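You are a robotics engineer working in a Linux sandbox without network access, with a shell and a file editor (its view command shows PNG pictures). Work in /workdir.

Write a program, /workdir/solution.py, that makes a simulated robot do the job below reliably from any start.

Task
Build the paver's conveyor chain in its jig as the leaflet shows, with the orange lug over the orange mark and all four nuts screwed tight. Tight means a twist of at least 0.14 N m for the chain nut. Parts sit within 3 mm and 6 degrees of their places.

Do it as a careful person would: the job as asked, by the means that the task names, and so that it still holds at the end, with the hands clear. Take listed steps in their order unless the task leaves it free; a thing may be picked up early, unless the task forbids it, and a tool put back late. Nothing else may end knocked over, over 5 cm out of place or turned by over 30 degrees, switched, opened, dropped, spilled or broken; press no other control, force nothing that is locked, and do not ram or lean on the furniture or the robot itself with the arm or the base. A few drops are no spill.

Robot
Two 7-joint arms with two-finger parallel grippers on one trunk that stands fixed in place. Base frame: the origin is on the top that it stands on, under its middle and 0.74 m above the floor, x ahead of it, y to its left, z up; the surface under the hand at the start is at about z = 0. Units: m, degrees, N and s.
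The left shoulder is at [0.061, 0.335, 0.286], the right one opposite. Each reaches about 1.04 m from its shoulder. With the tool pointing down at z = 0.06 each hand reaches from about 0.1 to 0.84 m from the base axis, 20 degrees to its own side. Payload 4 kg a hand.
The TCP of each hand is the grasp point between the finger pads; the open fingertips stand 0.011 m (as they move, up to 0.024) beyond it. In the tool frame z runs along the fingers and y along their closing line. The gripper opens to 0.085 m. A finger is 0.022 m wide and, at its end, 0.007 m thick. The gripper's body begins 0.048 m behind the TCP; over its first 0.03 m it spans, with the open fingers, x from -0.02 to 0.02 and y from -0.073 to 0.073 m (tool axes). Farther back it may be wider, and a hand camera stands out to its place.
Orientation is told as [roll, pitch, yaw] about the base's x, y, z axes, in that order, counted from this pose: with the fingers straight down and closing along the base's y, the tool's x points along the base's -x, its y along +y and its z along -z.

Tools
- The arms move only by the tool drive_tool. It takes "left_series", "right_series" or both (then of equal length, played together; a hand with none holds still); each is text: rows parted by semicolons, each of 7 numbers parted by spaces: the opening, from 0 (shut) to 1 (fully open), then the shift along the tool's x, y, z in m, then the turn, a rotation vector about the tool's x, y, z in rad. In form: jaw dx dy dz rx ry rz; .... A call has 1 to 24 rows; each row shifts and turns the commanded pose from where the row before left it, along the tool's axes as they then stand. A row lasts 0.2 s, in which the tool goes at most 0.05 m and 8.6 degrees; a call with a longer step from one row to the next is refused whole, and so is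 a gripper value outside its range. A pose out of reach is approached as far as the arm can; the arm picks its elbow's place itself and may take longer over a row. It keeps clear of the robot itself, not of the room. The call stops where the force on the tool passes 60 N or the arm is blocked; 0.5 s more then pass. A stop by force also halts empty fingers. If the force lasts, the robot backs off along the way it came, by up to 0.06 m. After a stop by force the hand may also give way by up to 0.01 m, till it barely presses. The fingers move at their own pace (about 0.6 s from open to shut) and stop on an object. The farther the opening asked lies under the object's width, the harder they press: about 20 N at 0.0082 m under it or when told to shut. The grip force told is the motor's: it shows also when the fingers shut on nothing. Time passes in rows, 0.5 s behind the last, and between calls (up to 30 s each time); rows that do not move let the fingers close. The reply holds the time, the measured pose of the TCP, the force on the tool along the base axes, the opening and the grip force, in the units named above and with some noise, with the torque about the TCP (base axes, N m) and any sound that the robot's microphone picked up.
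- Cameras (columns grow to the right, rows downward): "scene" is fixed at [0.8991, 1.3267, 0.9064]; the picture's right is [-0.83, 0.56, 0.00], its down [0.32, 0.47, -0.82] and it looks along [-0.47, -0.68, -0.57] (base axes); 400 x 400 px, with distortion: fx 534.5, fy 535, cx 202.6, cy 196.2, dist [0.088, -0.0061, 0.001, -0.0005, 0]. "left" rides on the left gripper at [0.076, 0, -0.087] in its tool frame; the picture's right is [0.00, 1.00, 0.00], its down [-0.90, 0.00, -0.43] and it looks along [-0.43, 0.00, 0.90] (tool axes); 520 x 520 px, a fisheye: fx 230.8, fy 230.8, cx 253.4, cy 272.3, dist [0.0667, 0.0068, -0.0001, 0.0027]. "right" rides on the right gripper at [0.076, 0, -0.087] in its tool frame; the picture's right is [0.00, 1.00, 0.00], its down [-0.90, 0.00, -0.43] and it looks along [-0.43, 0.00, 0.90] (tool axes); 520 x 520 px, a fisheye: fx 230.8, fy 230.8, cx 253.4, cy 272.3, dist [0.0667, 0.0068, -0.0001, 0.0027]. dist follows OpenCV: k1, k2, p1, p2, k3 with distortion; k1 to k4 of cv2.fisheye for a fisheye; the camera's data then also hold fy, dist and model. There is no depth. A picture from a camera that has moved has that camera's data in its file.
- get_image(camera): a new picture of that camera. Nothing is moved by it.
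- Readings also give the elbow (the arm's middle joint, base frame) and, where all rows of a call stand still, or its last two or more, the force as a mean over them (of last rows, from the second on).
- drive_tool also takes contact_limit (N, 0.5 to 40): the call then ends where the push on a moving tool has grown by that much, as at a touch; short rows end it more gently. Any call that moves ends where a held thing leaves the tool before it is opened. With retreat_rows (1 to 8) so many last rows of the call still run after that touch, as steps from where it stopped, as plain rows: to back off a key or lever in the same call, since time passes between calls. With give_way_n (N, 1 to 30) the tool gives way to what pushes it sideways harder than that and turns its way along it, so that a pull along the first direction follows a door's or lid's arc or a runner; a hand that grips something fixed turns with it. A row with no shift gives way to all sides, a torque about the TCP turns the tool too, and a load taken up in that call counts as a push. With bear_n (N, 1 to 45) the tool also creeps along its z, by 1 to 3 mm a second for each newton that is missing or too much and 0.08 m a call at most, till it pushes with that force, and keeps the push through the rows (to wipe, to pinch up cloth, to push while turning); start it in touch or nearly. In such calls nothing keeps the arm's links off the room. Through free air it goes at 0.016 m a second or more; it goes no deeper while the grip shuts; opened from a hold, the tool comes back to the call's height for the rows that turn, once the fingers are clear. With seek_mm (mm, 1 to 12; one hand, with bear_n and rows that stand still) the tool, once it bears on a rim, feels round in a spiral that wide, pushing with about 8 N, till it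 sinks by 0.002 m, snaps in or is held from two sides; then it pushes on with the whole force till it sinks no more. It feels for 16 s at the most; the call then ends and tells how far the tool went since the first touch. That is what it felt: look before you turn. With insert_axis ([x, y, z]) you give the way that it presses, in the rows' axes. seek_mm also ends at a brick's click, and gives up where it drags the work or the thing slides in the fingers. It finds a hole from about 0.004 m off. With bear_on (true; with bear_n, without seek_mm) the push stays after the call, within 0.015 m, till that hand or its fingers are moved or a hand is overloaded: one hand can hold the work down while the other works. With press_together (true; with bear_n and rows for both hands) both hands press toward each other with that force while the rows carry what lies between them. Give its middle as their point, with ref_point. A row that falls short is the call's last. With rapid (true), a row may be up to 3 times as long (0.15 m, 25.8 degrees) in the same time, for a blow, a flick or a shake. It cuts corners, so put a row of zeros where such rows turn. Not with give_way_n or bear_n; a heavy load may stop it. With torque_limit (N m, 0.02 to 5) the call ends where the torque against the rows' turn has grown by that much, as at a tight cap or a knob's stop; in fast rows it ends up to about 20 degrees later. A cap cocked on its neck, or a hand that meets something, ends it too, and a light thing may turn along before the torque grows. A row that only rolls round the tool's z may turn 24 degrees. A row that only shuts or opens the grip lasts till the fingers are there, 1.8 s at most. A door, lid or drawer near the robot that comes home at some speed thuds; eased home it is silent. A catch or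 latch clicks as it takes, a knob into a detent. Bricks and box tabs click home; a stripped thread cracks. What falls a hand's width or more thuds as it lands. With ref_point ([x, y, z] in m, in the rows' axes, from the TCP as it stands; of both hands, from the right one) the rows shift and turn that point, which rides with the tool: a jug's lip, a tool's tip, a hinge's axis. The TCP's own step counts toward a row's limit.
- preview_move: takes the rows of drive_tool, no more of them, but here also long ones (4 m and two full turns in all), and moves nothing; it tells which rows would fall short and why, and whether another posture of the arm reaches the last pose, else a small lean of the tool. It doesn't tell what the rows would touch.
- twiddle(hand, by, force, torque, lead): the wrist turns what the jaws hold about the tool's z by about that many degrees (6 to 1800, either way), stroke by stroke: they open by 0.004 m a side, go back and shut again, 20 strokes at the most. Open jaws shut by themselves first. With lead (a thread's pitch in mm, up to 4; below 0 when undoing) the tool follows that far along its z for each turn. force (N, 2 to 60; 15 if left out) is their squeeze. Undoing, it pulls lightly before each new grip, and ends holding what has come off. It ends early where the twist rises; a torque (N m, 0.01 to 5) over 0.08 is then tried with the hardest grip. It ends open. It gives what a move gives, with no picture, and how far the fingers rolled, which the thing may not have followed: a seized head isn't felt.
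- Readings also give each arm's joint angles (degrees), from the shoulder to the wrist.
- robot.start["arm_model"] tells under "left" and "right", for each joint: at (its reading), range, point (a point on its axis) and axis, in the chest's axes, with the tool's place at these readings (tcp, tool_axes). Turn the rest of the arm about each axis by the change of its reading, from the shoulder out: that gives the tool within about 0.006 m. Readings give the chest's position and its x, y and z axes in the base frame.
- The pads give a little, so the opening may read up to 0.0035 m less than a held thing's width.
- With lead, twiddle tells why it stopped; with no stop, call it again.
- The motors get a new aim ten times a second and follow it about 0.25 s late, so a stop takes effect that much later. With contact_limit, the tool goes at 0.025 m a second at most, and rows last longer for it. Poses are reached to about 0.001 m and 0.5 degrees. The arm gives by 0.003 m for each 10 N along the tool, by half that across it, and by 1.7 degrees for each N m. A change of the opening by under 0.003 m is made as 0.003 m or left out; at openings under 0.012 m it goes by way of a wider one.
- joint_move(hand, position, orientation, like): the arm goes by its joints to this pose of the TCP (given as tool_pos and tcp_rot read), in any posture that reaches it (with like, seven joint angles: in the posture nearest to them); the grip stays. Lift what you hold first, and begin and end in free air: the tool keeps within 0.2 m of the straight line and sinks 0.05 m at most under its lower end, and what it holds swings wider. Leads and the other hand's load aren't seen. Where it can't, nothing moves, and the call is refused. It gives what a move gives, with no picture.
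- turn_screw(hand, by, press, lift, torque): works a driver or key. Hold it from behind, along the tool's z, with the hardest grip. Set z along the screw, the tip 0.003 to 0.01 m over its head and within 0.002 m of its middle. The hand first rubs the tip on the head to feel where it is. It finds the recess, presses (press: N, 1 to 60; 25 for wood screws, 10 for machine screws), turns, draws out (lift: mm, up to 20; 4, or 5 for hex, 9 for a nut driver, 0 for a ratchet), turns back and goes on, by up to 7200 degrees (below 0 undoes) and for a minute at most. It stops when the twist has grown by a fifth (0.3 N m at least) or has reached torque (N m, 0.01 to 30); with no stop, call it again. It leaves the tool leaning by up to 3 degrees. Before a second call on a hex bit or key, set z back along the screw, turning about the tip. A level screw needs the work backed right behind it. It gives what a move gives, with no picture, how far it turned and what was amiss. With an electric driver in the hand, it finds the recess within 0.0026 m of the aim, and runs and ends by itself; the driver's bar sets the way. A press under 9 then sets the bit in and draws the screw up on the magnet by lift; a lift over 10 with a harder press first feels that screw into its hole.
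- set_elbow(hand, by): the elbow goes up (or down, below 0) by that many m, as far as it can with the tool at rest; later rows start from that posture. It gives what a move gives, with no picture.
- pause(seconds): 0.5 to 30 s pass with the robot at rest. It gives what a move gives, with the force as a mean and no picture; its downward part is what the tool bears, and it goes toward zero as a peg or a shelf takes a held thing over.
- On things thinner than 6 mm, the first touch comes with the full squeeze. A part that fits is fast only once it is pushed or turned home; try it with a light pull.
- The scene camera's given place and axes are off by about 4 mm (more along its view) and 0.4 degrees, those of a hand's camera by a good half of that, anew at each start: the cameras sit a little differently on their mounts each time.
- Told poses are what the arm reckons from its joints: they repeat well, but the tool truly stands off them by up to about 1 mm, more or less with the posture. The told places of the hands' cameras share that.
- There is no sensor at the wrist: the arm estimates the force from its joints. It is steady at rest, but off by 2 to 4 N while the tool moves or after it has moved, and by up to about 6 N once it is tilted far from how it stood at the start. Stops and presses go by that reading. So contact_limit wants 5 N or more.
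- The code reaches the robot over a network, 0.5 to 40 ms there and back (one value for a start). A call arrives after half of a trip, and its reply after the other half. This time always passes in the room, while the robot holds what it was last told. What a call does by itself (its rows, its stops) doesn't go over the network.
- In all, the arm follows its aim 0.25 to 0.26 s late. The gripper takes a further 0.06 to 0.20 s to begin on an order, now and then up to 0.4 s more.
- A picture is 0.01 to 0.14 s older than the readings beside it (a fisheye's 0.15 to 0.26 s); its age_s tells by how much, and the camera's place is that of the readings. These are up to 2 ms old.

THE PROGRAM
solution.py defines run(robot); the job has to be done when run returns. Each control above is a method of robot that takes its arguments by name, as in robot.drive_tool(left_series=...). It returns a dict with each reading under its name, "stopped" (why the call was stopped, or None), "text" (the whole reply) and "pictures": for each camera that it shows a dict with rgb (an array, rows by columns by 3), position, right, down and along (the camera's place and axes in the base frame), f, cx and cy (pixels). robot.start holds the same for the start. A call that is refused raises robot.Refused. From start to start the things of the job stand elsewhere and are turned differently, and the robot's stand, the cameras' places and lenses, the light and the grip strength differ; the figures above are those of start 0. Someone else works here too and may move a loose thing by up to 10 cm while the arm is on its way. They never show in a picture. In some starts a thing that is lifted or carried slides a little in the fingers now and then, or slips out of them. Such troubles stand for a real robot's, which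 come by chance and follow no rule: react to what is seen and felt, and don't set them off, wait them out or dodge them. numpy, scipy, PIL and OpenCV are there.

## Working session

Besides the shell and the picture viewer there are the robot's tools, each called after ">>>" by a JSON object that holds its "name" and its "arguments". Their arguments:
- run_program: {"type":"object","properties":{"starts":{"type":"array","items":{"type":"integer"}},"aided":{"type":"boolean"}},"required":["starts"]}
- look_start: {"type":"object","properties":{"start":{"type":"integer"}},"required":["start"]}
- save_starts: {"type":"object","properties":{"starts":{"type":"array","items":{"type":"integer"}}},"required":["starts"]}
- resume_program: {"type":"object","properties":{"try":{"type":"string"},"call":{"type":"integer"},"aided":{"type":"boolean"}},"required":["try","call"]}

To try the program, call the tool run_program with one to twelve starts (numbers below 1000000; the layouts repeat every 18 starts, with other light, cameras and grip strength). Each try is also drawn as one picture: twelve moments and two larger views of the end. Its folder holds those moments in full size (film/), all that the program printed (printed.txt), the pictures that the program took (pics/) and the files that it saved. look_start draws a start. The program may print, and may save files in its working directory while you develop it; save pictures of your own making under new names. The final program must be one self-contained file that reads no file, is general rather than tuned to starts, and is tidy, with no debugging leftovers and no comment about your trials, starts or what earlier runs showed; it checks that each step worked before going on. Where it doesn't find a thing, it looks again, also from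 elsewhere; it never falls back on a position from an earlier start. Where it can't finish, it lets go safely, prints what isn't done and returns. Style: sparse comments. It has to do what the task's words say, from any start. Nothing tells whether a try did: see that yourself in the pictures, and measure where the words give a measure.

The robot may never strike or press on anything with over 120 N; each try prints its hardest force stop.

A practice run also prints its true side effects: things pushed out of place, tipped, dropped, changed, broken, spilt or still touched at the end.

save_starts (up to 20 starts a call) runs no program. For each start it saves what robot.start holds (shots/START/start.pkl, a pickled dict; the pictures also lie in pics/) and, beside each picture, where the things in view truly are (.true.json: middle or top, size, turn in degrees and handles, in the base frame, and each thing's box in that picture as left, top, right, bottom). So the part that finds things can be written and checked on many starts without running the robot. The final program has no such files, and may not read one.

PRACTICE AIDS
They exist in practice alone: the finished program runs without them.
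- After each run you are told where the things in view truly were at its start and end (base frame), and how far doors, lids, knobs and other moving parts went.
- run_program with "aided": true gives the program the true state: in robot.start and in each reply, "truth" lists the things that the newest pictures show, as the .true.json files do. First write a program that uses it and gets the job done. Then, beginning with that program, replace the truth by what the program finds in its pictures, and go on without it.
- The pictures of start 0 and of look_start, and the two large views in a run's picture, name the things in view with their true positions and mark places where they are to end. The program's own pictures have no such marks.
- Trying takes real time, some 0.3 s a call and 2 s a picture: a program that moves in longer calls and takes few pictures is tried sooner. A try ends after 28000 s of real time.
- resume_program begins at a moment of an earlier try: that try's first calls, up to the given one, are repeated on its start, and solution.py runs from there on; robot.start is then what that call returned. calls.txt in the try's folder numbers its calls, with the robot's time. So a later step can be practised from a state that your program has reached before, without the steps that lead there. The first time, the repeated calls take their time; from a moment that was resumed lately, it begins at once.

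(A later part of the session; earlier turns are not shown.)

```bash
cd /workdir && cat src/30_arm.py src/40_plan.py
```

```text
# ---------------------------------------------------------------- the robot

FULL_OPENING = 0.085
WRIST_TO_TCP = 0.3095
UPPER_ARM, FOREARM = 0.4208, 0.3144
CLEAR_HEIGHT = 0.09
ABOVE_PARTS = Body([block(-1.5, 1.5, -1.5, 1.5, -1, CLEAR_HEIGHT - 0.02)])
HAND_BALLS = [
    (0, 0, -0.088, 0.038), (0, 0, -0.13, 0.04), (0, 0, -0.18, 0.04), (0, 0, -0.24, 0.042),
    (0, 0, -0.31, 0.05), (0.082, 0, -0.102, 0.022), (0.05, 0, -0.125, 0.018),
    (0.065, 0.02, -0.17, 0.028), (0.065, -0.02, -0.17, 0.028), (-0.055, 0, -0.115, 0.026)]
TRUNK = [
    rod((0, 0, 0), (0, 0, 0.09), 0.045), Body([block(-0.12, 0.08, -0.026, 0.026, 0.08, 0.11)]),
    rod((0, 0, 0.1), (-0.09, 0, 0.8), 0.022), rod((-0.11, 0, 0.83), (0.0, 0, 0.83), 0.055),
    rod((0.06, 0.33, 0), (0.06, 0.33, 0.33), 0.05), rod((0.06, -0.33, 0), (0.06, -0.33, 0.33), 0.05)]


def fingertip(opening):
    """How far the fingertips stand beyond the TCP."""
    return np.sqrt(0.057 ** 2 - (opening / 2 - 0.005) ** 2) - 0.0325


@functools.cache
def hand_balls(opening):
    tip, half = fingertip(opening), opening / 2
    finger = [(x, half + 0.0035, tip - 0.0035, 0.0035) for x in (-0.008, 0, 0.008)]
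    finger += [(x, half + 0.005, tip - depth, 0.005) for x in (-0.006, 0.006) for depth in (0.012, 0.022)]
    finger += [(0, half + 0.01, tip - 0.036, 0.011), (0, half + 0.016, tip - 0.058, 0.017),
               (0, 0.04 + 0.16 * opening, -0.075, 0.02)]
    return np.array(finger + [(x, -y, z, r) for x, y, z, r in finger] + HAND_BALLS)


class Linkage:
    """How an arm stands, elbow up, for a pose of the tool or a stack of them."""

    def __init__(self, start, name):
        model = start["arm_model"][name]
        points = Pose(start["chest position"], np.array(start["chest axes"]).T)(model["point"])
        self.shoulder = np.append(points[0, :2], points[1, 2])
        self.sense = np.sign(model["axis"][0][2])

    def distance(self, points):
        return norm((points - self.shoulder)[..., :2])

    def joints(self, pose):
        wrist = pose.p - WRIST_TO_TCP * pose.R[..., 2]
        span = norm(wrist - self.shoulder)[..., None]
        along = (wrist - self.shoulder) / span
        upward = UP - along * along[..., 2:]
        foot = (span ** 2 + UPPER_ARM ** 2 - FOREARM ** 2) / (2 * span)
        rise = np.sqrt(np.maximum(UPPER_ARM ** 2 - foot ** 2, 0)) / norm(upward)[..., None]
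        return self.shoulder + foot * along + rise * upward, wrist

    def spare(self, pose):
        """About how far the wrist is from where a joint reaches its limit."""
        elbow, wrist = self.joints(pose)
        span, out = norm(wrist - self.shoulder), self.distance(wrist)
        bend = ((wrist - elbow) * pose.R[..., 2]).sum(-1) / FOREARM
        return np.min([span - 0.25, 0.725 - span, out - 0.15, 0.3 * (bend + 0.39)], axis=0)

    def balls(self, pose):
        elbow, wrist = self.joints(pose)
        upper = [self.shoulder + t * (elbow - self.shoulder) for t in (0.5, 0.75, 1)]
        return sized(np.stack(upper + [elbow + t * (wrist - elbow) for t in (0.2, 0.4, 0.6, 0.8)], -2), 0.048)

    def polar(self, pose):
        """Wrist distance and heading, TCP height, and the tool's yaw and lean from that heading."""
        _, y, z = np.moveaxis(pose.R, -1, 0)
        out = (pose.p - WRIST_TO_TCP * z - self.shoulder)[..., :2]
        outward = out / norm(out)[..., None]
        leftward = outward[..., ::-1] * (-1, 1)
        heading = np.degrees(np.arctan2(out[..., 1], out[..., 0]))
        closing = y + y[..., 2:] / (1 - z[..., 2:]) * (z - UP)
        yaw = np.degrees(np.arctan2(-closing[..., 0], closing[..., 1])) - heading
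        lean = z[..., :2] / np.sinc(np.arccos(np.clip(-z[..., 2:], -1, 1)) / np.pi)
        return np.stack([norm(out), heading, pose.p[..., 2], yaw % 360,
                         (lean * leftward).sum(-1), -(lean * outward).sum(-1)], -1)

    def from_polar(self, distance, heading, z, yaw, side=0.0, inward=0.0):
        facing = about("z", heading)
        R = facing @ turn((side, inward, 0)) @ pointing_down(yaw)
        p = self.shoulder + distance * facing[:, 0] + WRIST_TO_TCP * R[:, 2]
        return Pose((p[0], p[1], z), R)


def subdivide(pose_at, start):
    """Poses along pose_at(0..1) that lie no more than a row apart."""
    count = 1
    while True:
        poses = [start] + [pose_at(k / count) for k in range(1, count + 1)]
        worst = max(max(norm(b.p - a.p) / 0.047, norm((a.R - b.R).ravel()) / 0.202)
                    for a, b in zip(poses, poses[1:]))
        if worst <= 1:
            return poses[1:]
        count = max(count + 1, int(count * worst))


def straight(start, goal):
    spin = turn_vector(start.R.T @ goal.R)
    return subdivide(lambda t: Pose(start.p + t * (goal.p - start.p), start.R @ turn(t * spin)), start)


def detours(start, goal):
    """Ways between two polar poses as lists of keys, the shorter ones first."""
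    def length(keys):
        return norm(np.diff(keys, axis=0) * (1, 0.008, 1, 0.006, 0.3, 0.3)).sum()

    chance = np.random.default_rng(0)
    ways = [[start, goal]]
    for _ in range(1000):
        a, b = start.copy(), goal.copy()
        for key in (a, b):
            key[2] = max(key[2], chance.uniform(0, 0.4))
        vias = [a + t * (b - a) for t in np.sort(chance.uniform(-0.3, 1.3, chance.integers(3)).clip(0, 1))]
        for via in vias:
            free = [chance.triangular(0.26, 0.26, 0.62), via[1] + chance.normal(0, 15), chance.uniform(0.12, 0.5),
                    chance.uniform(40, 320), 0, 0]
            via[:] = np.where(chance.random(6) < 0.55, free, via)
        ways.append([start, a, *vias, b, goal])
    return sorted({round(length(keys), 3): keys for keys in ways[::-1]}.values(), key=length)


class Hand:
    def __init__(self, robot, name):
        self.robot, self.name = robot, name
        self.linkage = Linkage(robot.start, name)
        self.opening = FULL_OPENING
        self.mount_error = np.zeros(6)
        self.load = np.zeros((0, 4))
        self.shunned = []
        self.read(robot.start, lost=True)

    def read(self, reply, lost=False):
        """Takes the readings; the commanded pose is estimated afresh when it is lost."""
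        def value(key):
            return np.array(reply[f"{self.name}_{key}"], float)
        R = Rotation.from_euler("xyz", value("tcp_rot"), degrees=True).as_matrix() @ TOOL_DOWN
        self.pose = Pose(value("tool_pos"), R)
        self.width, self.elbow, self.roll = float(value("grip_width")), value("elbow"), value("joint angles")[6]
        if lost:
            self.aim, self.agreed = self.pose, 1

    def rows(self, poses):
        rows = []
        for a, b in zip([self.aim] + poses, poses):
            step = [self.opening / FULL_OPENING, *a.local(b.p), *turn_vector(a.R.T @ b.R)]
            rows.append(" ".join(f"{value:.6f}" for value in step))
        return {f"{self.name}_series": "; ".join(rows)}

    def drive(self, poses, **options):
        """Runs through the poses; returns why it was stopped, if it was."""
        for first in range(0, len(poses), 24):
            batch = poses[first:first + 24]
            reply = self.robot.drive_tool(**self.rows(batch), **options)
            self.read(reply)
            miss = self.pose.p - batch[-1].p
            twist = turn_vector(batch[-1].R.T @ self.pose.R)
            if reply["stopped"] or norm(miss) > 0.006 or norm(twist) > 0.04:
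                self.read(reply, lost=True)
                return reply["stopped"] or "it fell short"
            self.aim = batch[-1]
        self.agreed = min(self.agreed + 1, 12)
        self.aim = Pose(self.aim.p + miss / self.agreed, self.aim.R @ turn(twist / self.agreed))
        return None

    def lower(self, goal, rims=(), limit=12):
        """Goes over the goal and down to it by feel, slowly at the end and at the rims' heights above it."""
        top = max(self.aim.p[2] - goal.p[2], 1e-4)
        poses = straight(self.aim, goal.shifted(top * UP))
        if len(poses) > 1 or norm(poses[0].p - self.aim.p) > 0.01:
            why, poses = self.drive(poses), []
            if why:
                return why
        while top > 0:
            ahead = max([rim for rim in rims if rim - 0.004 < top] + [0])
            top = max(top - np.clip(top - ahead - 0.003, 0.0017, 0.04), 0)
            poses.append(goal.shifted(top * UP))
        return self.drive(poses, contact_limit=limit)

    def hover(self, pose):
        """The pose straight above in which the hand and its load clear the tops of the parts."""
        return pose.shifted(max(CLEAR_HEIGHT - lowest(self.shape(pose)), 0) * UP)

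    def rise(self, **options):
        goal = self.hover(self.aim)
        if goal.p[2] < self.aim.p[2] + 0.012:
            return None
        loosened = self.aim.shifted(0.01 * UP)
        return self.drive([loosened] + straight(loosened, goal), **options)

    def jaws(self, opening):
        self.opening = min(opening, FULL_OPENING)
        self.read(self.robot.drive_tool(**self.rows([self.aim])))

    def twiddle(self, sense, torque):
        """Turns a nut down (sense 1) or up (-1); returns how many turns it made and why it stopped."""
        reply = self.robot.twiddle(hand=self.name, by=1800 * sense, torque=torque, lead=1000 * LEAD * sense)
        self.read(reply, lost=True)
        self.opening = self.width
        return abs(reply["fingers rolled"]) / 360, reply["stopped"]

    def shape(self, pose):
        return carried(pose, np.vstack([hand_balls(self.opening), self.load]))

    def bodies(self):
        wrist = self.linkage.joints(self.pose)[1]
        return [rod(self.linkage.shoulder, self.elbow, 0.055), rod(self.elbow, wrist, 0.05),
                rod(wrist - 0.05 * self.pose.R[:, 2], self.pose((0, 0, 0.02)), 0.075)]

    def routes(self, goal, room, robot):
        """Ways round the shoulder to the goal that keep clear of the room and the rest of the robot."""
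        def margins(poses):
            return np.concatenate([gaps(self.shape(poses), room + robot), gaps(self.linkage.balls(poses), room),
                                   self.linkage.spare(poses)[:, None] + 0.012], -1).min(0)

        start = self.linkage.polar(self.aim)
        by_joint = 180 + self.linkage.sense * self.roll
        start[3] = by_joint + wrap(start[3] - by_joint)
        need = np.minimum(margins(stack([self.aim, goal])) - 0.002, 0.012)
        for keys in detours(start, self.linkage.polar(goal)):
            if (margins(stack([self.linkage.from_polar(*key) for key in keys])) <= need).any():
                continue
            route = [self.aim]
            for one, two in zip(keys, keys[1:]):
                if norm(two - one) > 1e-6:
                    route += subdivide(lambda t: self.linkage.from_polar(*(one + t * (two - one))), route[-1])
            if (margins(stack(route)) > need).all():
                yield route[1:] or [goal]

    def travel(self, goal, room, robot, then=()):
        """Goes to the goal if there is a way there, and on from there through the further poses."""
        room = [*room, ABOVE_PARTS]
        body = np.vstack([self.shape(goal), self.linkage.balls(goal)])
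        if self.linkage.spare(goal) < -0.005 or clearance(body, room) < 0:
            return False
        for route in itertools.islice(self.routes(goal, room, robot), 25):
            every = -(-len(route) // (24 - len(then)))
            verdict = self.robot.preview_move(**self.rows([*route[::-every][::-1], *then]))["text"]
            if "no clear posture" in verdict:
                break
            if "fall short" not in verdict:
                why = self.drive(route)
                if why:
                    raise Trouble(f"the {self.name} arm was stopped on its way: {why}")
                if self.linkage.joints(self.pose)[0][2] - self.elbow[2] > 0.012:
                    self.read(self.robot.set_elbow(hand=self.name, by=0.3))
                return True
        return False


# ---------------------------------------------------------------- planning grasps

class Pinch(NamedTuple):
    """Where the pads close on a part: over a point, between two heights. Yaw 0 closes along its y."""
    point: tuple
    yaws: tuple
    width: float
    low: float
    high: float

    @property
    def opening(self):
        return min(self.width + 0.014, FULL_OPENING)

    @functools.cache
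    def tools(self, pitches, backs=(0,)):
        """Poses of the tool in the part's frame, drawn back by so much, in which the pads still bear."""
        tip, tools = fingertip(self.width), []
        pad = np.array([(x, 0, tip - depth) for x in np.linspace(-0.011, 0.011, 12)
                        for depth in np.arange(0, 0.035, 0.001)])
        line = [(*self.point, z) for z in np.arange(self.low, self.high, 0.0003)]
        for yaw, pitch, back in itertools.product(self.yaws, pitches, backs):
            R = pointing_down(yaw, pitch)
            points = pad @ R.T
            z = self.low - points[:, 2].min()
            centre = points[points[:, 2] + z < self.high, :2].mean(0)
            tool = Pose((*(self.point - centre), z), R) @ Pose(-back * UP)
            across_pad, _, along_pad = tool.local(line).T
            if not back or ((abs(across_pad) < 0.01) & (along_pad < tip - 0.002)).sum() > 12:
                tools.append((tool, 50 * back))
        return tools


ANY_YAW = tuple(range(0, 360, 30))
BY_EDGES = [Pinch((x, 0), (0,), 0.036, 0.0015, PLATE) for x in (0, -0.026)]
# The first pinch of each kind is the one that is firm enough for fitting.
PINCHES = {
    "pin link": [Pinch((0, 0), (90,), 0.076, 0.028, 0.064), Pinch(HOLES[0], ANY_YAW, 0.012, 0.03, 0.064)],
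    "bushed link": [BY_EDGES[0], Pinch(HOLES[0], ANY_YAW, 0.02, 0.012, 0.038)],
    "roller": [Pinch((0, 0), (0,), 0.032, 0.005, 0.025)],
    "inner bar": BY_EDGES,
    "outer bar": BY_EDGES,
    "lug bar": [Pinch((0, 0.011), (0, 180), 0.058, 0.0015, PLATE),
                *[Pinch((x, 0), (0, 180), 0.036, 0.0015, PLATE) for x in (-0.036, 0.036)]],
    "nut": [Pinch((0, 0), (0,), 0.019, 0.002, 0.011), Pinch((0, 0), (90,), 0.0219, 0.002, 0.011)],
}
FINGERTIPS = Pinch((0, 0), (), 0, 0, 0)
STAGING_COST = 3
DRAG = 0.04


class Plan(NamedTuple):
    cost: float
    hand: Hand
    part: Part
    pinch: Pinch
    tool: Pose
    source: Pose
    target: Pose = None


def headroom(shape):
    """How much lower a hand of this shape may go over the bench."""
    return np.minimum(lowest(shape) - 0.0012, lowest(shape[..., -len(HAND_BALLS):, :]) - 0.008)


def station_costs(hand, poses, pinch, bodies):
    """How awkward it is to come straight down to each tool pose; infinite where it can't be done."""
    tools, linkage = stack(poses), hand.linkage
    _, _, _, yaw, side, inward = linkage.polar(tools).T
    roll, lean = abs(yaw - 180) + abs(np.degrees(side)), np.degrees(np.hypot(side, inward))
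    spare = np.minimum(linkage.spare(tools), linkage.spare(tools.shifted(CLEAR_HEIGHT * UP)))
    able = (spare > 0) & (roll < 166) & (lean < 66) & (headroom(carried(tools, hand_balls(pinch.width))) > 0)
    costs = lean / 80 + (lean / 60) ** 4 + roll / 600 + np.maximum(roll - 140, 0) / 50
    costs += np.maximum(0.025 - spare, 0) * 30
    for pose in hand.shunned:
        same = norm((tools.R - pose.R).reshape(-1, 9)) < 0.45
        costs += (norm(tools.p - pose.p) < 0.04) * (0.5 + 3 * same)
    if able.any():
        tools = Pose(tools.p[able], tools.R[able])
        shape = carried(tools, hand_balls(pinch.opening))
        swept = [shape + (0, 0, z, 0) for z in (0.002, 0.012, 0.027, 0.05, 0.08)]
        room = gaps(np.concatenate([*swept, linkage.balls(tools)], 1), bodies, enough=0.015)
        costs[able] += np.where(room.min(1) < 0.0025, np.inf, ((1 - room / 0.015) ** 2).sum(1))
    return np.where(able, costs, np.inf)


def takings(hand, part, pinch, tools, bodies):
    """For each pose of the tool on the part that can be reached, the best way to take it so."""
    sources = alike(part.kind, part.pose)
    costs = station_costs(hand, [source @ tool for tool, _ in tools for source in sources], pinch, bodies)
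    return [Plan(cost + row.min(), hand, part, pinch, tool, sources[row.argmin()])
            for (tool, cost), row in zip(tools, costs.reshape(len(tools), -1)) if row.min() < np.inf]


def with_target(plan, targets, costs, bodies):
    costs = costs + station_costs(plan.hand, [target @ plan.tool for target in targets], plan.pinch, bodies)
    return plan._replace(cost=plan.cost + costs.min(), target=targets[costs.argmin()])


def with_landing(plan, landings, bodies):
    """Ends the plan on a free spot. A part let go a little tilted falls upright; else it stays lying."""
    upright = swing(plan.tool.R[:, 2], -UP)
    lean, targets, costs = np.degrees(norm(upright)), [], []
    shape = carried(plan.tool, hand_balls(plan.pinch.width))
    for tilt in sorted({min(tilt, lean) for tilt in (0, 12, 24, 180)}):
        tilted = Pose(R=turn(upright * tilt / max(lean, 1)))
        foot = lowest(carried(tilted, rim_balls(plan.part.kind)))
        fall = max(foot - headroom(carried(tilted, shape)) + 0.0002, 0)
        cost = 250 * fall + (5 if tilt > 24 else tilt / 30 + (0 < tilt and lean < 35))
        targets += [pose @ tilted.shifted((fall - foot) * UP) for pose, _ in landings]
        costs += [cost + later + norm(pose.p - plan.source.p) for pose, later in landings]
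    return with_target(plan, targets, np.array(costs), bodies)


def cheapest(plans):
    return min((plan for plan in plans if plan.cost < np.inf), key=lambda plan: plan.cost, default=None)


def fitting_plan(hand, part, seat, bodies):
    """The best way to bring the part straight to its seat; a far-stretched arm is less exact."""
    if part.pose.tilt > 15:
        return None
    pinch, others = PINCHES[part.kind][0], [body for body in bodies if body is not part]
    tools = pinch.tools((0,) if part.kind == "nut" else tuple(range(-30, 31, 10)))
    stretch = 25 * max(hand.linkage.distance(seat.p) - 0.55, 0)
    targets = alike(part.kind, seat, any_yaw=part.kind == "nut")
    return cheapest(with_target(plan, targets, stretch, others) for plan in takings(hand, part, pinch, tools, bodies))


def staging_plan(hand, part, landings, bodies):
    """The best way to stand the part on a free spot, from where it can be fitted."""
    plans, best = [], None
    for index, pinch in enumerate(PINCHES[part.kind]):
        tools = pinch.tools(tuple(range(-100, 101, 10)), (0, 0.004, 0.008, 0.012))
        plans += takings(hand, part, pinch, [(tool, cost + (index > 0)) for tool, cost in tools], bodies)
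    for plan in sorted(plans, key=lambda plan: plan.cost)[:40]:
        if landings and (best is None or plan.cost + 0.3 < best.cost):
            plan = with_landing(plan, landings, [body for body in bodies if body is not part])
            best = cheapest([plan, best or plan])
    return best and best._replace(cost=best.cost + STAGING_COST, target=None)


def dragging_plan(hand, part, bodies, loose):
    """The best way to draw the part into the open, with the shut fingertips pressing on its top."""
    others = [body for body in bodies if body is not part]
    shifts = np.array([about("z", part.pose.yaw + 90 + yaw) @ (DRAG, 0, 0) for yaw in ANY_YAW])
    rim = carried(part.pose.shifted(0.001 * UP), rim_balls(part.kind))[:, :3]
    room = gaps(sized(np.stack([rim + share * shifts[:, None] for share in (0.2, 0.5, 1)], 1), 0), others, 0.02)
    firmness = [0.15 if body in loose else 1 for body in others]
    crowding = ((1 - 50 * room + 3 * (room < 0)) * firmness).sum((1, 2))
    plans = []
    for yaw, pitch in itertools.product(ANY_YAW, (-20, 0, 20)):
        R = pointing_down(part.pose.yaw + yaw, pitch)
        within = Pose(part.pose(middle(part.kind)) - fingertip(0) * R[:, 2], R)
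        tools = [within.shifted(z * UP) for z in np.arange(0.05, -0.03, -0.001)]
        tool = tools[(clearance(carried(stack(tools), hand_balls(0)), [part]) < 0.004).argmax()]
        costs = station_costs(hand, [tool.shifted(shift) for shift in (0 * UP, *shifts)], FINGERTIPS, others)
        costs = costs[0] + costs[1:] + crowding
        plans.append(Plan(costs.min(), hand, part, FINGERTIPS, tool, Pose(), Pose(shifts[costs.argmin()])))
    return cheapest(plans)
```

```bash
cd /workdir && cat src/25_find.py src/27_stray.py; cat dev/dbg.py dev/stress.py; cat build.sh resume.sh tmp/lg.sh; ls runs | tail -30
```

```text
# ---------------------------------------------------------------- finding things

ON_BENCH = (0.004, 0.004, 0, 0, 0, 0.1)


class Chart:
    """A grid over the bench on which pictures are laid flat; rows run along y, columns along x."""

    def __init__(self, low, high, cell):
        self.low, self.cell = np.array(low[:2], float), cell
        self.blocks = np.ceil((np.array(high[:2]) - self.low) / cell / 8).astype(int)

    def place(self, column, row):
        return self.low + self.cell * np.stack([column, row], -1)

    def enlarged(self, coarse):
        return cv2.resize(coarse.astype(np.float32), None, fx=8, fy=8)

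    def lay(self, view, image, z):
        """The image as it falls on the plane at height z, and how well each place is seen."""
        flat = self.place(*np.meshgrid(*[np.arange(count) * 8 + 3.5 for count in self.blocks]))
        points = np.dstack([flat, np.full(flat.shape[:2], z)])
        pixels = self.enlarged(view.project(points))
        quality = self.enlarged(view.quality(points)) * View.pick(view.open, pixels, cv2.INTER_NEAREST)
        return View.pick(image, pixels), quality

    def blend(self, views, z, measure):
        total, weight = 0, 1e-6
        for view in views:
            values, quality = measure(view, z)
            total, weight = total + values * quality[..., None], weight + quality[..., None]
        return total / weight

    def tint(self, views, z, test):
        """The share of the views in which each place passes a colour test."""
        def passes(view, z):
            rgb, quality = self.lay(view, view.rgb, z)
            return test(rgb)[..., None], np.sign(quality)
        return self.blend(views, z, passes)[..., 0].astype(np.float32)

    def grain(self, views, z):
        """Edge directions as (cos, sin) of twice their angle, shorter where the edge is faint."""
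        def directions(view, z):
            tones, quality = self.lay(view, view.tones, z)
            gx, gy = (cv2.Sobel(tones, -1, dx, 1 - dx, scale=1.25e-4 / self.cell) for dx in (1, 0))
            xx, yy, xy = (gx * gx).sum(-1), (gy * gy).sum(-1), (gx * gy).sum(-1)
            power = xx + yy + (0.025 + 0.015 * tones[..., 0]) ** 2
            return np.dstack([xx - yy, 2 * xy]) / power[..., None], quality
        return self.blend(views, z, directions)

    def outline_score(self, grain, points, normals):
        half = int(np.abs(points).max() / self.cell) + 3
        kernel = np.zeros((2 * half + 1, 2 * half + 1, 2), np.float32)
        columns, rows = np.round(points / self.cell).astype(int).T + half
        nx, ny = normals.T
        np.add.at(kernel, (rows, columns), np.column_stack([nx * nx - ny * ny, 2 * nx * ny]) / len(points))
        return sum(cv2.filter2D(grain[..., k], -1, kernel[..., k], borderType=cv2.BORDER_CONSTANT)
                   for k in (0, 1))


def blue(rgb):
    return (rgb[..., 2] > 1.45 * rgb[..., 0]) & (rgb[..., 2] > 0.25)


def orange(rgb):
    return (rgb[..., 0] > 1.45 * rgb[..., 1]) & (rgb[..., 0] > 1.8 * rgb[..., 2]) & (rgb[..., 0] > 0.6)


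def brass(rgb):
    return (rgb[..., 1] - rgb[..., 2] > 0.1 * rgb.sum(-1)) & ~orange(rgb)


def grey(rgb):
    return rgb[..., 2] > 0.75 * rgb[..., 0]


def white(rgb):
    return (rgb.min(-1) > 1.15) & (rgb.max(-1) < 1.3 * rgb.min(-1))


def find_by_colour(views, zones, least, centre, radius, yaws):
    """The level pose round a centre in which zones (solid, colour test, weight) match best, or None."""
    chart = Chart(centre[:2] - radius - 0.26, centre[:2] + radius + 0.26, 0.004)
    tints = {test: chart.tint(views, solid.z1, test) for solid, test, _ in zones}
    offsets = np.dstack([*np.meshgrid(*[np.arange(-64, 65) * chart.cell] * 2), np.zeros((129, 129))])
    near = norm(chart.place(*np.meshgrid(*[np.arange(8 * count) for count in chart.blocks])) - centre[:2]) < radius
    found = None
    for yaw in yaws:
        kernels = dict.fromkeys(tints, 0)
        for solid, test, weight in zones:
            inside = solid.distance(level(0, 0, -solid.z1, yaw).local(offsets)) <= 0
            kernels[test] = kernels[test] + weight * inside / inside.sum()
        score = sum(cv2.filter2D(tints[test], -1, kernels[test], borderType=cv2.BORDER_CONSTANT)
                    for test in tints)
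        _, top, _, (column, row) = cv2.minMaxLoc(score * near)
        if top > least:
            least, found = top, level(*chart.place(column, row), 0, yaw)
    return found


def find_jig(views):
    zones = [(JIG[0], blue, 2.5), (block(-0.235, 0.235, -0.075, 0.075, 0, BASE_TOP), blue, -2.5),
             (block(0.028, 0.1, 0.027, 0.05, 0, BASE_TOP), orange, 0.3)]
    return find_by_colour(views, zones, 0.35, np.array([0.35, 0]), 0.55, range(0, 360, 3))


def find_leaflet(views, jig):
    """The stand of the leaflet that leans behind the jig, or None."""
    zones = [(block(-0.21, 0.21, -0.03, 0, 0, 0), white, 2), (block(-0.24, 0.24, -0.03, 0.03, 0, 0), white, -2.3),
             (block(-0.21, 0.21, -0.12, 0, 0, 0), white, 0.5)]
    foot = find_by_colour(views, zones, 0.3, jig((0, -0.18, 0)), 0.14, jig.yaw + np.arange(-20, 21, 2))
    if foot is None:
        return None
    page = Body([PAGE], foot @ Pose(R=about("x", -60)))
    pose, support = fit(views, page, (0.02, 0.02, 0, 0, 0, 0.05), windows=(10, 8, 5, 3, 2, 2))
    return Body(LEAFLET, pose @ Pose(R=about("x", 90))) if support > 0.4 else None


@functools.cache
def rim_balls(kind):
    """Points round a shape's edges."""
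    return np.array([(x, y, z, 0.0) for solid in SHAPES[kind] for x, y in rims(solid, 0.006)[0]
                     for z in (solid.z0, solid.z1)])


def middle(kind):
    return (rim_balls(kind).min(0) + rim_balls(kind).max(0))[:3] / 2


def alike(kind, pose, any_yaw=False):
    """The poses in which a part would look the same; turned over only if it isn't upright."""
    step = 15 if any_yaw or kind == "roller" else SYMMETRY[kind]
    poses = [pose @ level(0, 0, 0, yaw) for yaw in range(0, 360, step)]
    if "link" not in kind and pose.tilt > 30:
        poses += [pose @ Pose(2 * middle(kind) * UP, about("y", 180)) for pose in poses]
    return poses


class Part(Body):
    def __init__(self, kind, pose, score=0.0):
        super().__init__(SHAPES[kind], pose)
        self.kind, self.score = kind, score

    def play(self):
        """How far the part may lie off its seat, as shifts and turns."""
        return np.array([0.002, 0.002, 0, 0, 0, {"roller": 0, "nut": 0.2}.get(self.kind, 0.03)])

    def spins(self):
        """Turns from which to begin fitting, for a part that gives its turn away poorly."""
        return (0, 20, 40) if self.kind == "nut" and self.pose.tilt < 15 else (0,)

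    def footprint(self):
        """Balls through the part's middle that reach down to the bench."""
        along = (0,) if self.kind in ("roller", "nut") else (-0.04, -0.02, 0, 0.02, 0.04)
        spots = self.pose([(x, 0, 0) for x in along])[:, :2]
        return np.array([(x, y, z, 0.014 if self.kind == "roller" else 0.009) for x, y in spots for z in (0.003, 0.016)])


@functools.cache
def features(kind):
    """A shape's edges from straight above, in groups of height, points and normals."""
    groups = {}
    for solid in SHAPES[kind]:
        flat, outward = rims(solid, 0.001)
        beside = np.column_stack([flat + 3e-4 * outward, np.full(len(flat), solid.z1 - 3e-4)])
        seen = unhidden(beside, 10 * UP, [Body(SHAPES[kind])])
        in_bore = Solid(solid.corners, solid.radius, -1, 1).distance(beside) < 0
        for bore in (False, True):
            rows = np.hstack([flat - solid.chamfer / 2 * outward, outward])[seen & (in_bore == bore)]
            if len(rows) and not (bore and kind == "bushed link" and solid.z0 == 0):
                groups.setdefault((solid.z1, bore), []).append(rows)
    return [(z, *np.hsplit(np.vstack(rows), 2)) for (z, _), rows in groups.items()]


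LIKENESS = {"lug bar": 0.45, "bushed link": 0.3, "pin link": 0.28, "inner bar": 0.45, "outer bar": 0.28,
            "roller": 0.36, "nut": 0.42}


class Search:
    """Looks for parts that stand level in a piece of the bench."""

    def __init__(self, views, low, high):
        self.views, self.chart = views, Chart(low, high, 0.00125)
        self.grain = functools.cache(lambda z: cv2.GaussianBlur(self.chart.grain(views, z), (3, 3), 0.6))
        self.seeds = functools.cache(self.seeds)

    def seeds(self, kind, z):
        """Places where the outline of this kind may stand at height z."""
        top, points, normals = features(kind)[0]
        best, best_yaw = -1, 0
        for yaw in range(0, SYMMETRY[kind], 20 if kind == "nut" else 6):
            R = about("z", yaw)[:2, :2]
            score = self.chart.outline_score(self.grain(round(z + top, 4)), points @ R.T, normals @ R.T)
            best_yaw, best = np.where(score > best, yaw, best_yaw), np.maximum(score, best)
        peaks = np.argwhere((best > 0.25) & (best == cv2.dilate(best, np.ones((11, 11)))))
        return [level(*self.chart.place(column, row), z, best_yaw[row, column])
                for row, column in sorted(peaks, key=lambda at: -best[tuple(at)])[:40]]

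    def likeness(self, kind, pose):
        scores = []
        for top, points, normals in features(kind):
            cells = (points @ pose.R[:2, :2].T + pose.p[:2] - self.chart.low) / self.chart.cell
            nx, ny = pose.R[:2, :2] @ normals.T
            cos, sin = View.pick(self.grain(round(pose.p[2] + top, 4)), cells).T
            scores.append(np.mean(cos * (nx * nx - ny * ny) + sin * 2 * nx * ny))
        return 0.5 * (np.mean(scores) + np.min(scores))

    def candidates(self, kind, z):
        found = []
        for seed in self.seeds(kind if kind in ("roller", "nut") else "outer bar", z):
            poses = [seed, seed @ level(0, 0, 0, 180)]
            for size in (1, 0.5):
                steps = size * np.diag([0.0015, 0.0015, 0, 0, 0, 0.04])[[0, 1, 5]]
                for step in steps:
                    pose = max(poses, key=lambda pose: self.likeness(kind, pose))
                    poses = [pose, pose.nudged(step), pose.nudged(-step)]
            found.append(max((Part(kind, pose, self.likeness(kind, pose)) for pose in poses),
                             key=lambda part: part.score))
        return found

    def parts(self, wanted, known):
        """Up to so many parts of each wanted kind that do not overlap the known bodies."""
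        found = []
        for kind in LIKENESS:
            heights = (RACK_TOP, 0) if "bar" in kind else (0,)
            options = [part for z in heights if wanted.get(kind) for part in self.candidates(kind, z)]
            for part in sorted(options, key=lambda part: -part.score):
                enough = sum(other.kind == kind for other in found) >= wanted[kind]
                if enough or part.score < LIKENESS[kind]:
                    break
                if clearance(part.footprint(), known + found) > -0.002 and coloured(self.views, part):
                    found.append(part)
        return found


def coloured(views, part):
    """Whether the part shows its kind's colour in one of the nearest views."""
    solid = part.solids[0]
    flat = [(x, y) for x in (-0.012, 0, 0.012) for y in (-0.012, 0, 0.012)]
    if part.kind in ("roller", "nut"):
        flat = arc((0, 0), solid.bores[0][2] + 0.002, 0, 2 * np.pi, 0.004)[0]
    points = part.pose([(x, y, 0.75 * solid.z1) for x, y in flat])
    views = [view for view in views if view.shows(points).mean() > 0.5]
    views = sorted(views, key=lambda view: -view.quality(part.pose.p))[:3]
    test = {"lug bar": orange, "nut": brass}.get(part.kind, grey)
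    return any(test(view.colours(points[view.shows(points)]).mean(0)) for view in views)


# ---------------------------------------------------------------- finding a fallen part

RESTS = {"pin link": (0, 101.5), "bushed link": (0, 104, 104, 180), "roller": (0, 90), "nut": (0, 90)}
SIGHTS = np.array([about("z", 137.508 * k) @ about("y", np.degrees(np.arccos(1 - (k + 0.5) / 80))) @ UP
                   for k in range(160)])
BINS = 8


def settled(kind, pose):
    """The attitude of rest on the bench or the rack that is close to this pose, or None."""
    if kind == "roller":
        pose = pose @ level(0, 0, 0, np.degrees(np.arctan2(-pose.R[2, 0], pose.R[2, 1])))
    for variant, roll in itertools.product(alike(kind, pose), RESTS.get(kind, [0])):
        R = about("z", variant.yaw) @ about("x", roll)
        rest = Pose(variant(middle(kind)) - R @ middle(kind), R)
        height = lowest(carried(rest, rim_balls(kind)))
        for support in (0, RACK_TOP):
            if norm(turn_vector(R.T @ variant.R)) < 0.35 and abs(height - support) < 0.004:
                return rest.shifted((support - height) * UP)
    return None


@functools.cache
def templates(kind):
    """For each direction of sight, edge points (about the shape's middle) with their directions."""
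    body, found = Body(SHAPES[kind]), []
    for eye in middle(kind) + 0.25 * SIGHTS:
        points, along, outside = all_contours(body, eye, 0.002)
        edges = np.hstack([points - middle(kind), along])[unhidden(outside, eye, [body])]
        found.append(edges[np.linspace(0, len(edges) - 1, 48).astype(int)])
    return np.array(found)


def direction_bins(normals):
    return np.round(np.arctan2(normals[..., 1], normals[..., 0]) * BINS / np.pi).astype(int) % BINS


def unprinted(view, leaflet):
    """The open part of the picture without the leaflet's page."""
    mask = view.open.copy()
    if leaflet is not None:
        corners = np.array([(-0.22, 0, 0), (0.22, 0, 0), (0.22, 0, 0.3), (-0.22, 0, 0.3)])
        outline = np.linspace(corners, np.roll(corners, -1, 0), 20, axis=1).reshape(-1, 3)
        cv2.fillPoly(mask, [view.project(leaflet.pose(outline)).astype(np.int32)], 0)
    return mask > 0


def strange_edges(view, mask, known):
    """For each direction, the distance (px) to an edge that is neither grain nor part of a known body."""
    tones = cv2.GaussianBlur(view.tones, (3, 3), 0.6)
    hue = tones[..., 1:] / (tones[..., :1] + 0.1)
    foreign = (norm(hue - np.median(hue[mask], 0)) > 0.12) | (abs(tones[..., 0] - 1.1) > 0.65)
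    gain = 200 / (0.5 + tones[..., :1] / 2)
    gx, gy = ((cv2.Sobel(tones, -1, dx, 1 - dx) * gain).astype(np.int16) for dx in (1, 0))
    edges = (cv2.Canny(gx, gy, 50, 100, L2gradient=True) > 0) & mask & grown(foreign)
    gx, gy = gx.astype(float), gy.astype(float)
    angle = np.arctan2(2 * (gx * gy).sum(-1), (gx * gx - gy * gy).sum(-1)) / 2 * BINS / np.pi
    facing = [abs(wrap(angle - k, BINS)) for k in range(BINS)]
    explained = np.zeros((BINS, *edges.shape), bool)
    for body in known:
        points, along = visible_edges(view, body, [other for other in known if other is not body])
        pixels, normals = across(view, body.pose(points), along @ body.pose.R.T)
        explained[(direction_bins(normals), *np.round(pixels).astype(int).T[::-1])] = True
    for k in range(BINS):
        edges &= ~(grown(explained[k]) & (facing[k] < 1.5))
    return np.array([cv2.distanceTransform(np.uint8(~edges | (off > 1)), cv2.DIST_L2, 3) for off in facing])


def grown(mask):
    return cv2.dilate(np.uint8(mask), np.ones((5, 5), np.uint8)) > 0


class StraySearch:
    """Looks for a part in any attitude by climbing from random guesses to the unexplained edges."""

    def __init__(self, views, jig, parts, leaflet):
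        self.views, self.known, self.hiding = views, [Body(JIG, jig), *parts], [Body(DECK, jig), *parts]
        self.masks = [unprinted(view, leaflet) for view in views]
        self.distances = [strange_edges(view, mask, self.known) for view, mask in zip(views, self.masks)]
        self.chance = np.random.default_rng(0)

    def scores(self, kind, poses, tolerance):
        """How well the edges match for each of a stack of poses of the part's middle."""
        total, count = 0, 0.7
        for view, mask, distance in zip(self.views, self.masks, self.distances):
            sight = ((view.camera.p - poses.p)[:, None] @ poses.R)[:, 0]
            edges = templates(kind)[(sight @ SIGHTS.T).argmax(1)][:, ::2 if tolerance > 4 else 1]
            points, along = (half @ poses.R.transpose(0, 2, 1) for half in np.split(edges, 2, -1))
            pixels, normals = across(view, points + poses.p[:, None], along)
            column, row = np.moveaxis(np.round(pixels).astype(int).clip(0, view.size - 1), -1, 0)
            match = np.maximum(1 - (distance[direction_bins(normals), row, column] / tolerance) ** 2, 0)
            total, count = total + (mask[row, column] * match).mean(1), count + mask[row, column].mean(1)
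        return total / count

    def guesses(self, kind, centre, radius, count, tumbled):
        """Poses of the part's middle, mostly where all views show edges of many directions."""
        spots = self.chance.uniform((-radius, -radius, 0.005), (radius, radius, 0.03 + 0.05 * tumbled), (300, 300, 3))
        spots[..., :2] += centre[:2]
        variety = [View.pick(np.where(mask, np.exp(-distance / 12).mean(0), np.float32(0.2)), view.project(spots))
                   for view, mask, distance in zip(self.views, self.masks, self.distances)]
        weight = np.prod(np.maximum(variety, 0.02), 0, float).ravel() ** (4 / len(variety))
        spots = self.chance.choice(spots.reshape(-1, 3), count, p=weight / weight.sum())
        if tumbled:
            return Pose(spots, Rotation.random(count, self.chance).as_matrix())
        angles = self.chance.choice(RESTS.get(kind, [0]), count), self.chance.uniform(0, 360, count)
        R = Rotation.from_euler("xz", np.transpose(angles), degrees=True).as_matrix()
        depth = (R[:, 2] @ (rim_balls(kind)[:, :3] - middle(kind)).T).min(1)
        spots[:, 2] = self.chance.choice((0, 0, RACK_TOP), count) - depth
        return Pose(spots, R)

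    def climb(self, kind, poses):
        size = np.ptp(rim_balls(kind)[:, 0]) / 3 + 0.005
        for keep, tolerance in ((800, 8), (500, 7), (300, 6), (200, 5), (120, 4), (80, 3), (50, 3), (30, 2.5)):
            best = np.argsort(-self.scores(kind, poses, tolerance))[:keep]
            poses = Pose(poses.p[best], poses.R[best])
            for _ in range(3):
                steps = self.chance.normal(0, 4e-4 * tolerance, (12, keep, 6)) * np.linspace(0, 1, 12)[:, None, None]
                turns = Rotation.from_rotvec(steps[..., 3:].reshape(-1, 3) / size).as_matrix()
                p, R = poses.p + steps[..., :3], turns.reshape(12, keep, 3, 3) @ poses.R
                scores = self.scores(kind, Pose(p.reshape(-1, 3), R.reshape(-1, 3, 3)), tolerance)
                best = scores.reshape(12, keep).argmax(0), np.arange(keep)
                poses = Pose(p[best], R[best])
        return [Pose(p, R) @ Pose(-middle(kind)) for p, R in zip(poses.p, poses.R)]

    def verified(self, kind, pose):
        """The part as fitted from this pose; its score is 0 if it could not lie there."""
        pose, support = fit(self.views, Part(kind, pose), (0.005, 0.005, 0.005, 0.1, 0.1, 0.1), self.hiding)
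        rest = settled(kind, pose)
        if rest is not None:
            rest, resting = fit(self.views, Part(kind, rest), ON_BENCH, self.hiding)
            if resting > support - 0.15:
                pose, support = rest, max(support, resting)
        part, rim = Part(kind, max(alike(kind, pose), key=lambda pose: pose.R[2, 2])), carried(pose, rim_balls(kind))
        seen = sum(len(visible_edges(view, part, self.hiding)[0]) > 24 for view in self.views)
        borne = -0.004 < min(lowest(rim), clearance(rim, self.known)) < 0.004 + RACK_TOP
        if seen > 1 and borne and coloured(self.views, part):
            part.score = support + 0.5 * self.scores(kind, stack([pose @ Pose(middle(kind))]), 2.5)[0]
        return part

    def find(self, kind, centre, radius, hints):
        found = [self.verified(kind, pose) for pose in hints]
        for tumbled, count in ((False, 20000), (True, 60000)):
            poses = self.climb(kind, self.guesses(kind, centre, radius, count, tumbled))
            found += [self.verified(kind, pose) for pose in poses[:8]]
            best = max(found, key=lambda part: part.score)
            if best.score > 0.95:
                break
        return best if best.score > 0.7 else None


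# ---- dev only
import pickle as _pk, time as _tm
np.set_printoptions(precision=2,suppress=True,linewidth=200)
_LOG=open('dbg.txt','w');_N=[0];_JOB=[None];_LAST=[{}];_CALLS=[0];_STATES={};_TRUTH=[None];_DROP=_NOSCREW=0
def dbg(*a):
    print(f"{_LAST[0].get('time_s',0):6.1f}",*a,file=_LOG,flush=True)
def _rel(a,b):
    d=a.inverse()@b;return f'{d.p*1e3} {np.degrees(turn_vector(d.R))}'
def _wrap(cls,name,after=None,before=None):
    f=getattr(cls,name)
    def g(self,*a,**k):
        if before:before(self,*a,**k)
        try: r=f(self,*a,**k)
        except Trouble as e:
            if not hasattr(e,'told'): dbg('  TROUBLE in',name,':',e);e.told=1
            raise
        if after:after(self,r,*a,**k)
        return r
    setattr(cls,name,g)
def _init(self,r,robot):_JOB[0]=self
_wrap(Job,'__init__',_init)
_View0=View.__init__
def _vi(self,picture,tool=None,opening=None,mount_error=np.zeros(6)):
    _View0(self,picture,tool,opening,mount_error);self.args=(picture,tool and (tool.p,tool.R),opening,np.array(mount_error))
View.__init__=_vi
_P=lambda p:(p.p,p.R)
_B=lambda b:([(x.corners,x.radius,x.z0,x.z1,x.bores,x.chamfer) for x in b.solids],_P(b.pose))
_val=lambda h,k:np.array(_LAST[0].get(f'{h.name}_{k}',0))
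def _look(self,v,hand):
    _N[0]+=1;v.n=_N[0];pic=dict(v.args[0]);pic['rgb']=cv2.imencode('.png',np.asarray(pic['rgb']))[1]
    _pk.dump(dict(pic=pic,tool=v.args[1],opening=v.args[2],mount=v.args[3],hand=hand.name,q=_val(hand,'joint angles'),call=_CALLS[0],jig=self.jig and _P(self.jig),
        leaflet=self.leaflet and _P(self.leaflet.pose),rack=[_B(b) for b in self.rack],
        loose=[(p.kind,*_P(p.pose)) for p in self.loose],mounted=[(p.kind,*_P(p.pose)) for p in self.mounted],truth=_TRUTH[0]),open(f'v{v.n:03d}.pkl','wb'))
    dbg('  look',v.n,hand.name,hand.pose.p*1e3,'w',round(hand.width*1e3,1),'call',_CALLS[0])
_wrap(Workplace,'look',_look)
_fit0=fit;_FITS=[];_QUIET=[0]
def fit(views,body,freedom,*a,**k):
    pose,s=_fit0(views,body,freedom,*a,**k);kind=getattr(body,'kind','jig')
    if not _QUIET[0]:
        _FITS.append((getattr(views[0],'n',0),kind,_P(body.pose),_P(pose),s))
        dbg('     fit',kind,body.pose.p*1e3,_rel(body.pose,pose),f'{s:.2f}')
    return pose,s
def _quiet(cls,name):
    f=getattr(cls,name)
    def g(*a,**k):
        _QUIET[0]+=1
        try:return f(*a,**k)
        finally:_QUIET[0]-=1
    setattr(cls,name,g)
_quiet(StraySearch,'find')
_bf0=best_fit
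def best_fit(views,body,*a,**k):
    _QUIET[0]+=1
    try:pose,s=_bf0(views,body,*a,**k)
    finally:_QUIET[0]-=1
    if not _QUIET[0]:
        _FITS.append((getattr(views[0],'n',0) if views else 0,'B'+body.kind,_P(body.pose),_P(pose),s))
        dbg('     fit best',len(views),body.kind,body.pose.p*1e3,_rel(body.pose,pose),f'{s:.2f}')
    return pose,s
_wrap(Workplace,'inspect',before=lambda s,*a:dbg(' inspect'))
_wrap(Job,'seated',lambda s,r,v,p,*a:r or dbg('  DOUBT',p.kind,len(v)))
_rng=np.random.default_rng();_drive0=Hand.drive
def _dropdrive(s,poses,**o):
    j=_JOB[0]
    if _DROP and not o and len(poses)>2 and j.plan and j.plan.hand is s and j.holding() and _rng.random()<_DROP:
        k=int(_rng.integers(min(len(poses)-2,21)));rows=s.rows(poses[:k+3]);key,=rows;R=rows[key].split('; ')
        R[k:]=[' '.join(['%.4f'%min((s.width+.012)/.085,1)]+r.split()[1:]) for r in R[k:]]
        s.read(s.robot.drive_tool(**{key:'; '.join(R)}),lost=True);s.jaws(0);dbg('  FORCED DROP',j.plan.part.kind,s.pose.p*1e3)
        return 'dropped'
    return _drive0(s,poses,**o)
Hand.drive=_dropdrive
_tw0=Hand.twiddle;_cf0=Job.confirm
Hand.twiddle=lambda s,*a:(6,'twist') if _NOSCREW else _tw0(s,*a)
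Job.confirm=lambda s,h,p,*a:s.loose.append(p) if _NOSCREW and p.kind=='nut' else _cf0(s,h,p,*a)
_wrap(StraySearch,'find',lambda s,r,kind,c,*a:dbg('   stray',kind,c*1e3,[v.n for v in s.views],r and (r.pose.p*1e3,'tilt %.0f'%r.pose.tilt,'score %.2f'%r.score)))
_cal0=calibrate
def calibrate(v,b):
    r=_cal0(v,b);dbg('calib',len(v),r[0]*1e3,r[1].p*1e3,round(r[1].yaw,2),round(r[2],2));return r
def _drive(self,r,poses,**o):
    if o or r or 1<len(poses)<4:
        dbg('    drive',len(poses),'z %.1f'%(poses[-1].p[2]*1e3),'miss',(self.pose.p-poses[-1].p)*1e3,np.degrees(turn_vector(self.pose.R@poses[-1].R.T)),'F',_val(self,'wrist_force'),'w %.1f'%(self.width*1e3),('STOP '+r) if r else '')
_wrap(Hand,'drive',_drive)
_wrap(Hand,'jaws',lambda s,r,o:dbg('    jaws',round(o,3),'w %.1f'%(s.width*1e3),_val(s,'grip_force'),'F',_val(s,'wrist_force')))
_wrap(Hand,'travel',lambda s,r,g,*a:r or dbg('    NO WAY',s.name,g.p,s.linkage.polar(g)))
_wrap(Job,'choose',lambda s,r,*a:dbg(' plan',r.hand.name,r.part.pose.p*1e3,'tilt %.0f'%r.part.pose.tilt,'cost %.1f'%r.cost,'pitch %.0f'%(180-r.tool.tilt),'pinch',(PINCHES[r.part.kind]+[FINGERTIPS]).index(r.pinch),'DRAG %s'%r.target.p if r.pinch is FINGERTIPS else '','STAGING' if r.target is None else ''))
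_wrap(Job,'learn',lambda s,r:dbg(' learnt; missing',s.missing(),'leaflet',s.leaflet is not None))
_wrap(Job,'put_down',lambda s,r:dbg(' PUT DOWN',s.loose[-1].kind,s.loose[-1].pose.p*1e3))
_wrap(Job,'measure_held',lambda s,r,v:dbg('   held',_rel(s.plan.tool.inverse(),s.held)))
def _dump(s,*a):
    i=RECIPE.index(a);dbg('STEP',i,*a,'call',_CALLS[0])
    _STATES[i]=dict(call=_CALLS[0],step=i,jig=_P(s.jig),furniture=[_B(b) for b in s.furniture],rack=[_B(b) for b in s.rack],leaflet=s.leaflet and _P(s.leaflet.pose),
        loose=[(p.kind,*_P(p.pose)) for p in s.loose],
        mounted=[(p.kind,*_P(p.pose)) for p in s.mounted],busy=[h.name for h in s.busy],
        hands={h.name:(h.mount_error,_P(h.aim),h.opening) for h in s.hands},start={k:v for k,v in s.robot.start.items() if k in('arm_model','chest position','chest axes')})
    _pk.dump(_STATES,open('states.pkl','wb'));_pk.dump(_FITS,open('fits.pkl','wb'))
_wrap(Job,'step',before=_dump)
_wrap(Job,'hunt',before=lambda s,k,p,h:dbg(' HUNT',k,p*1e3))
_RESUME=_TEST=None
for _n in('mount','fetch','free_hands','finish','confirm','drag'):_wrap(Job,_n)
_run0=run
def run(robot):
    class R:
        start=dict(robot.start);Refused=robot.Refused
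        def __getattr__(s,n):
            f=getattr(robot,n)
            def g(**k):
                _CALLS[0]+=1
                try:r=f(**k)
                except robot.Refused as e:dbg('    REFUSED',n,e);raise
                if 'left_tool_pos' in r:_LAST[0]=r
                if n=='get_image':_TRUTH[0]=r.get('truth')
                if n!='twiddle' and 'sound' in r.get('text',''):dbg('    SOUND',[l for l in r['text'].split('\n') if 'sound' in l])
                if n=='preview_move' and ('fall short' in r['text'] or 'no clear' in r['text']):dbg('    preview',r['text'][:150].replace('\n',' '))
                if n=='twiddle':
                    h=k['hand'];dbg('   ',n,k,r[h+'_tool_pos'],r[h+'_tcp_rot'],r[h+'_grip_width'],r['stopped'],'|',[l for l in r['text'].split('\n') if not l.startswith(('left_','right_','chest','time_s'))])
                return r
            return g
    if _RESUME:
        S=_pk.loads(_RESUME);R.start.update(S['start']);_CALLS[0]=S['call']
        def learn(s):
            B=lambda l:[Body([Solid(*x) for x in b],Pose(*p)) for b,p in l]
            s.jig=Pose(*S['jig']);s.furniture=B(S['furniture']);s.rack=B(S['rack']);s.leaflet=S['leaflet'] and Body(LEAFLET,Pose(*S['leaflet']))
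            s.loose=[Part(k,Pose(p,R_)) for k,p,R_ in S['loose']];s.mounted=[Part(k,Pose(p,R_)) for k,p,R_ in S['mounted']]
            s.busy=[h for h in s.hands if h.name in S['busy']];s.last_seen=s.jig.p
            for h in s.hands:h.mount_error,a,h.opening=S['hands'][h.name];h.aim=Pose(*a);h.agreed=8
        Job.learn=learn;_step=Job.step
        if _TEST:
            j=Job(R());learn(j)
            return _TEST(j)
        Job.step=lambda s,*a:_step(s,*a) if S['step']<=RECIPE.index(a)<S['until'] else None
    t=_tm.time()
    try:_run0(R())
    finally:dbg('END real',round(_tm.time()-t));_pk.dump(_FITS,open('fits.pkl','wb'))
_DROP=.15;_NOSCREW=1
#!/bin/bash
# usage: build.sh [extra files]  -> solution.py ; also tmp/sol.py for offline tests
cd /workdir; cat src/[0-9]*.py "$@" > solution.py; cat src/[0-9]*.py > tmp/sol.py
#!/bin/bash
# usage: resume.sh run step [until] [extra]
cd /workdir; python - "$@" <<'P'
import sys,pickle
S=pickle.load(open(f'runs/{sys.argv[1]}/states.pkl','rb'))[int(sys.argv[2])];S['until']=int(sys.argv[3]) if len(sys.argv)>3 else 99
open('tmp/resume.py','w').write(f'_RESUME={pickle.dumps(S)!r}\n');print('call',S['call'])
P
./build.sh dev/dbg.py tmp/resume.py $4
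#!/bin/bash
# lg.sh RUN FROMSTEP [TOSTEP]: the log without the fits
awk -v a="STEP $2 " -v b="STEP ${3:-99} " 'index($0,a){p=1} index($0,b){p=0} p' /workdir/runs/$1/dbg.txt | grep -v "     fit" | sed -e 's/; the commanded pose.*//' -e 's/the force on the tool changed by as much as was asked/touch/' -e "s/{'hand.*'by': \(-\?[0-9]*\),.*}/\1/" | uniq -f1 | cut -c1-${W:-190}
010_start4
010_start5
011_start1
012_start18
012_start20
012_start21
012_start24
012_start25
012_start26
012_start27
012_start28
012_start29
012_start32
013_start25
014_start36
014_start37
014_start38
014_start39
014_start40
014_start41
014_start42
014_start43
014_start44
015_start38
016_start45
016_start46
016_start47
016_start48
016_start49
016_start50
```

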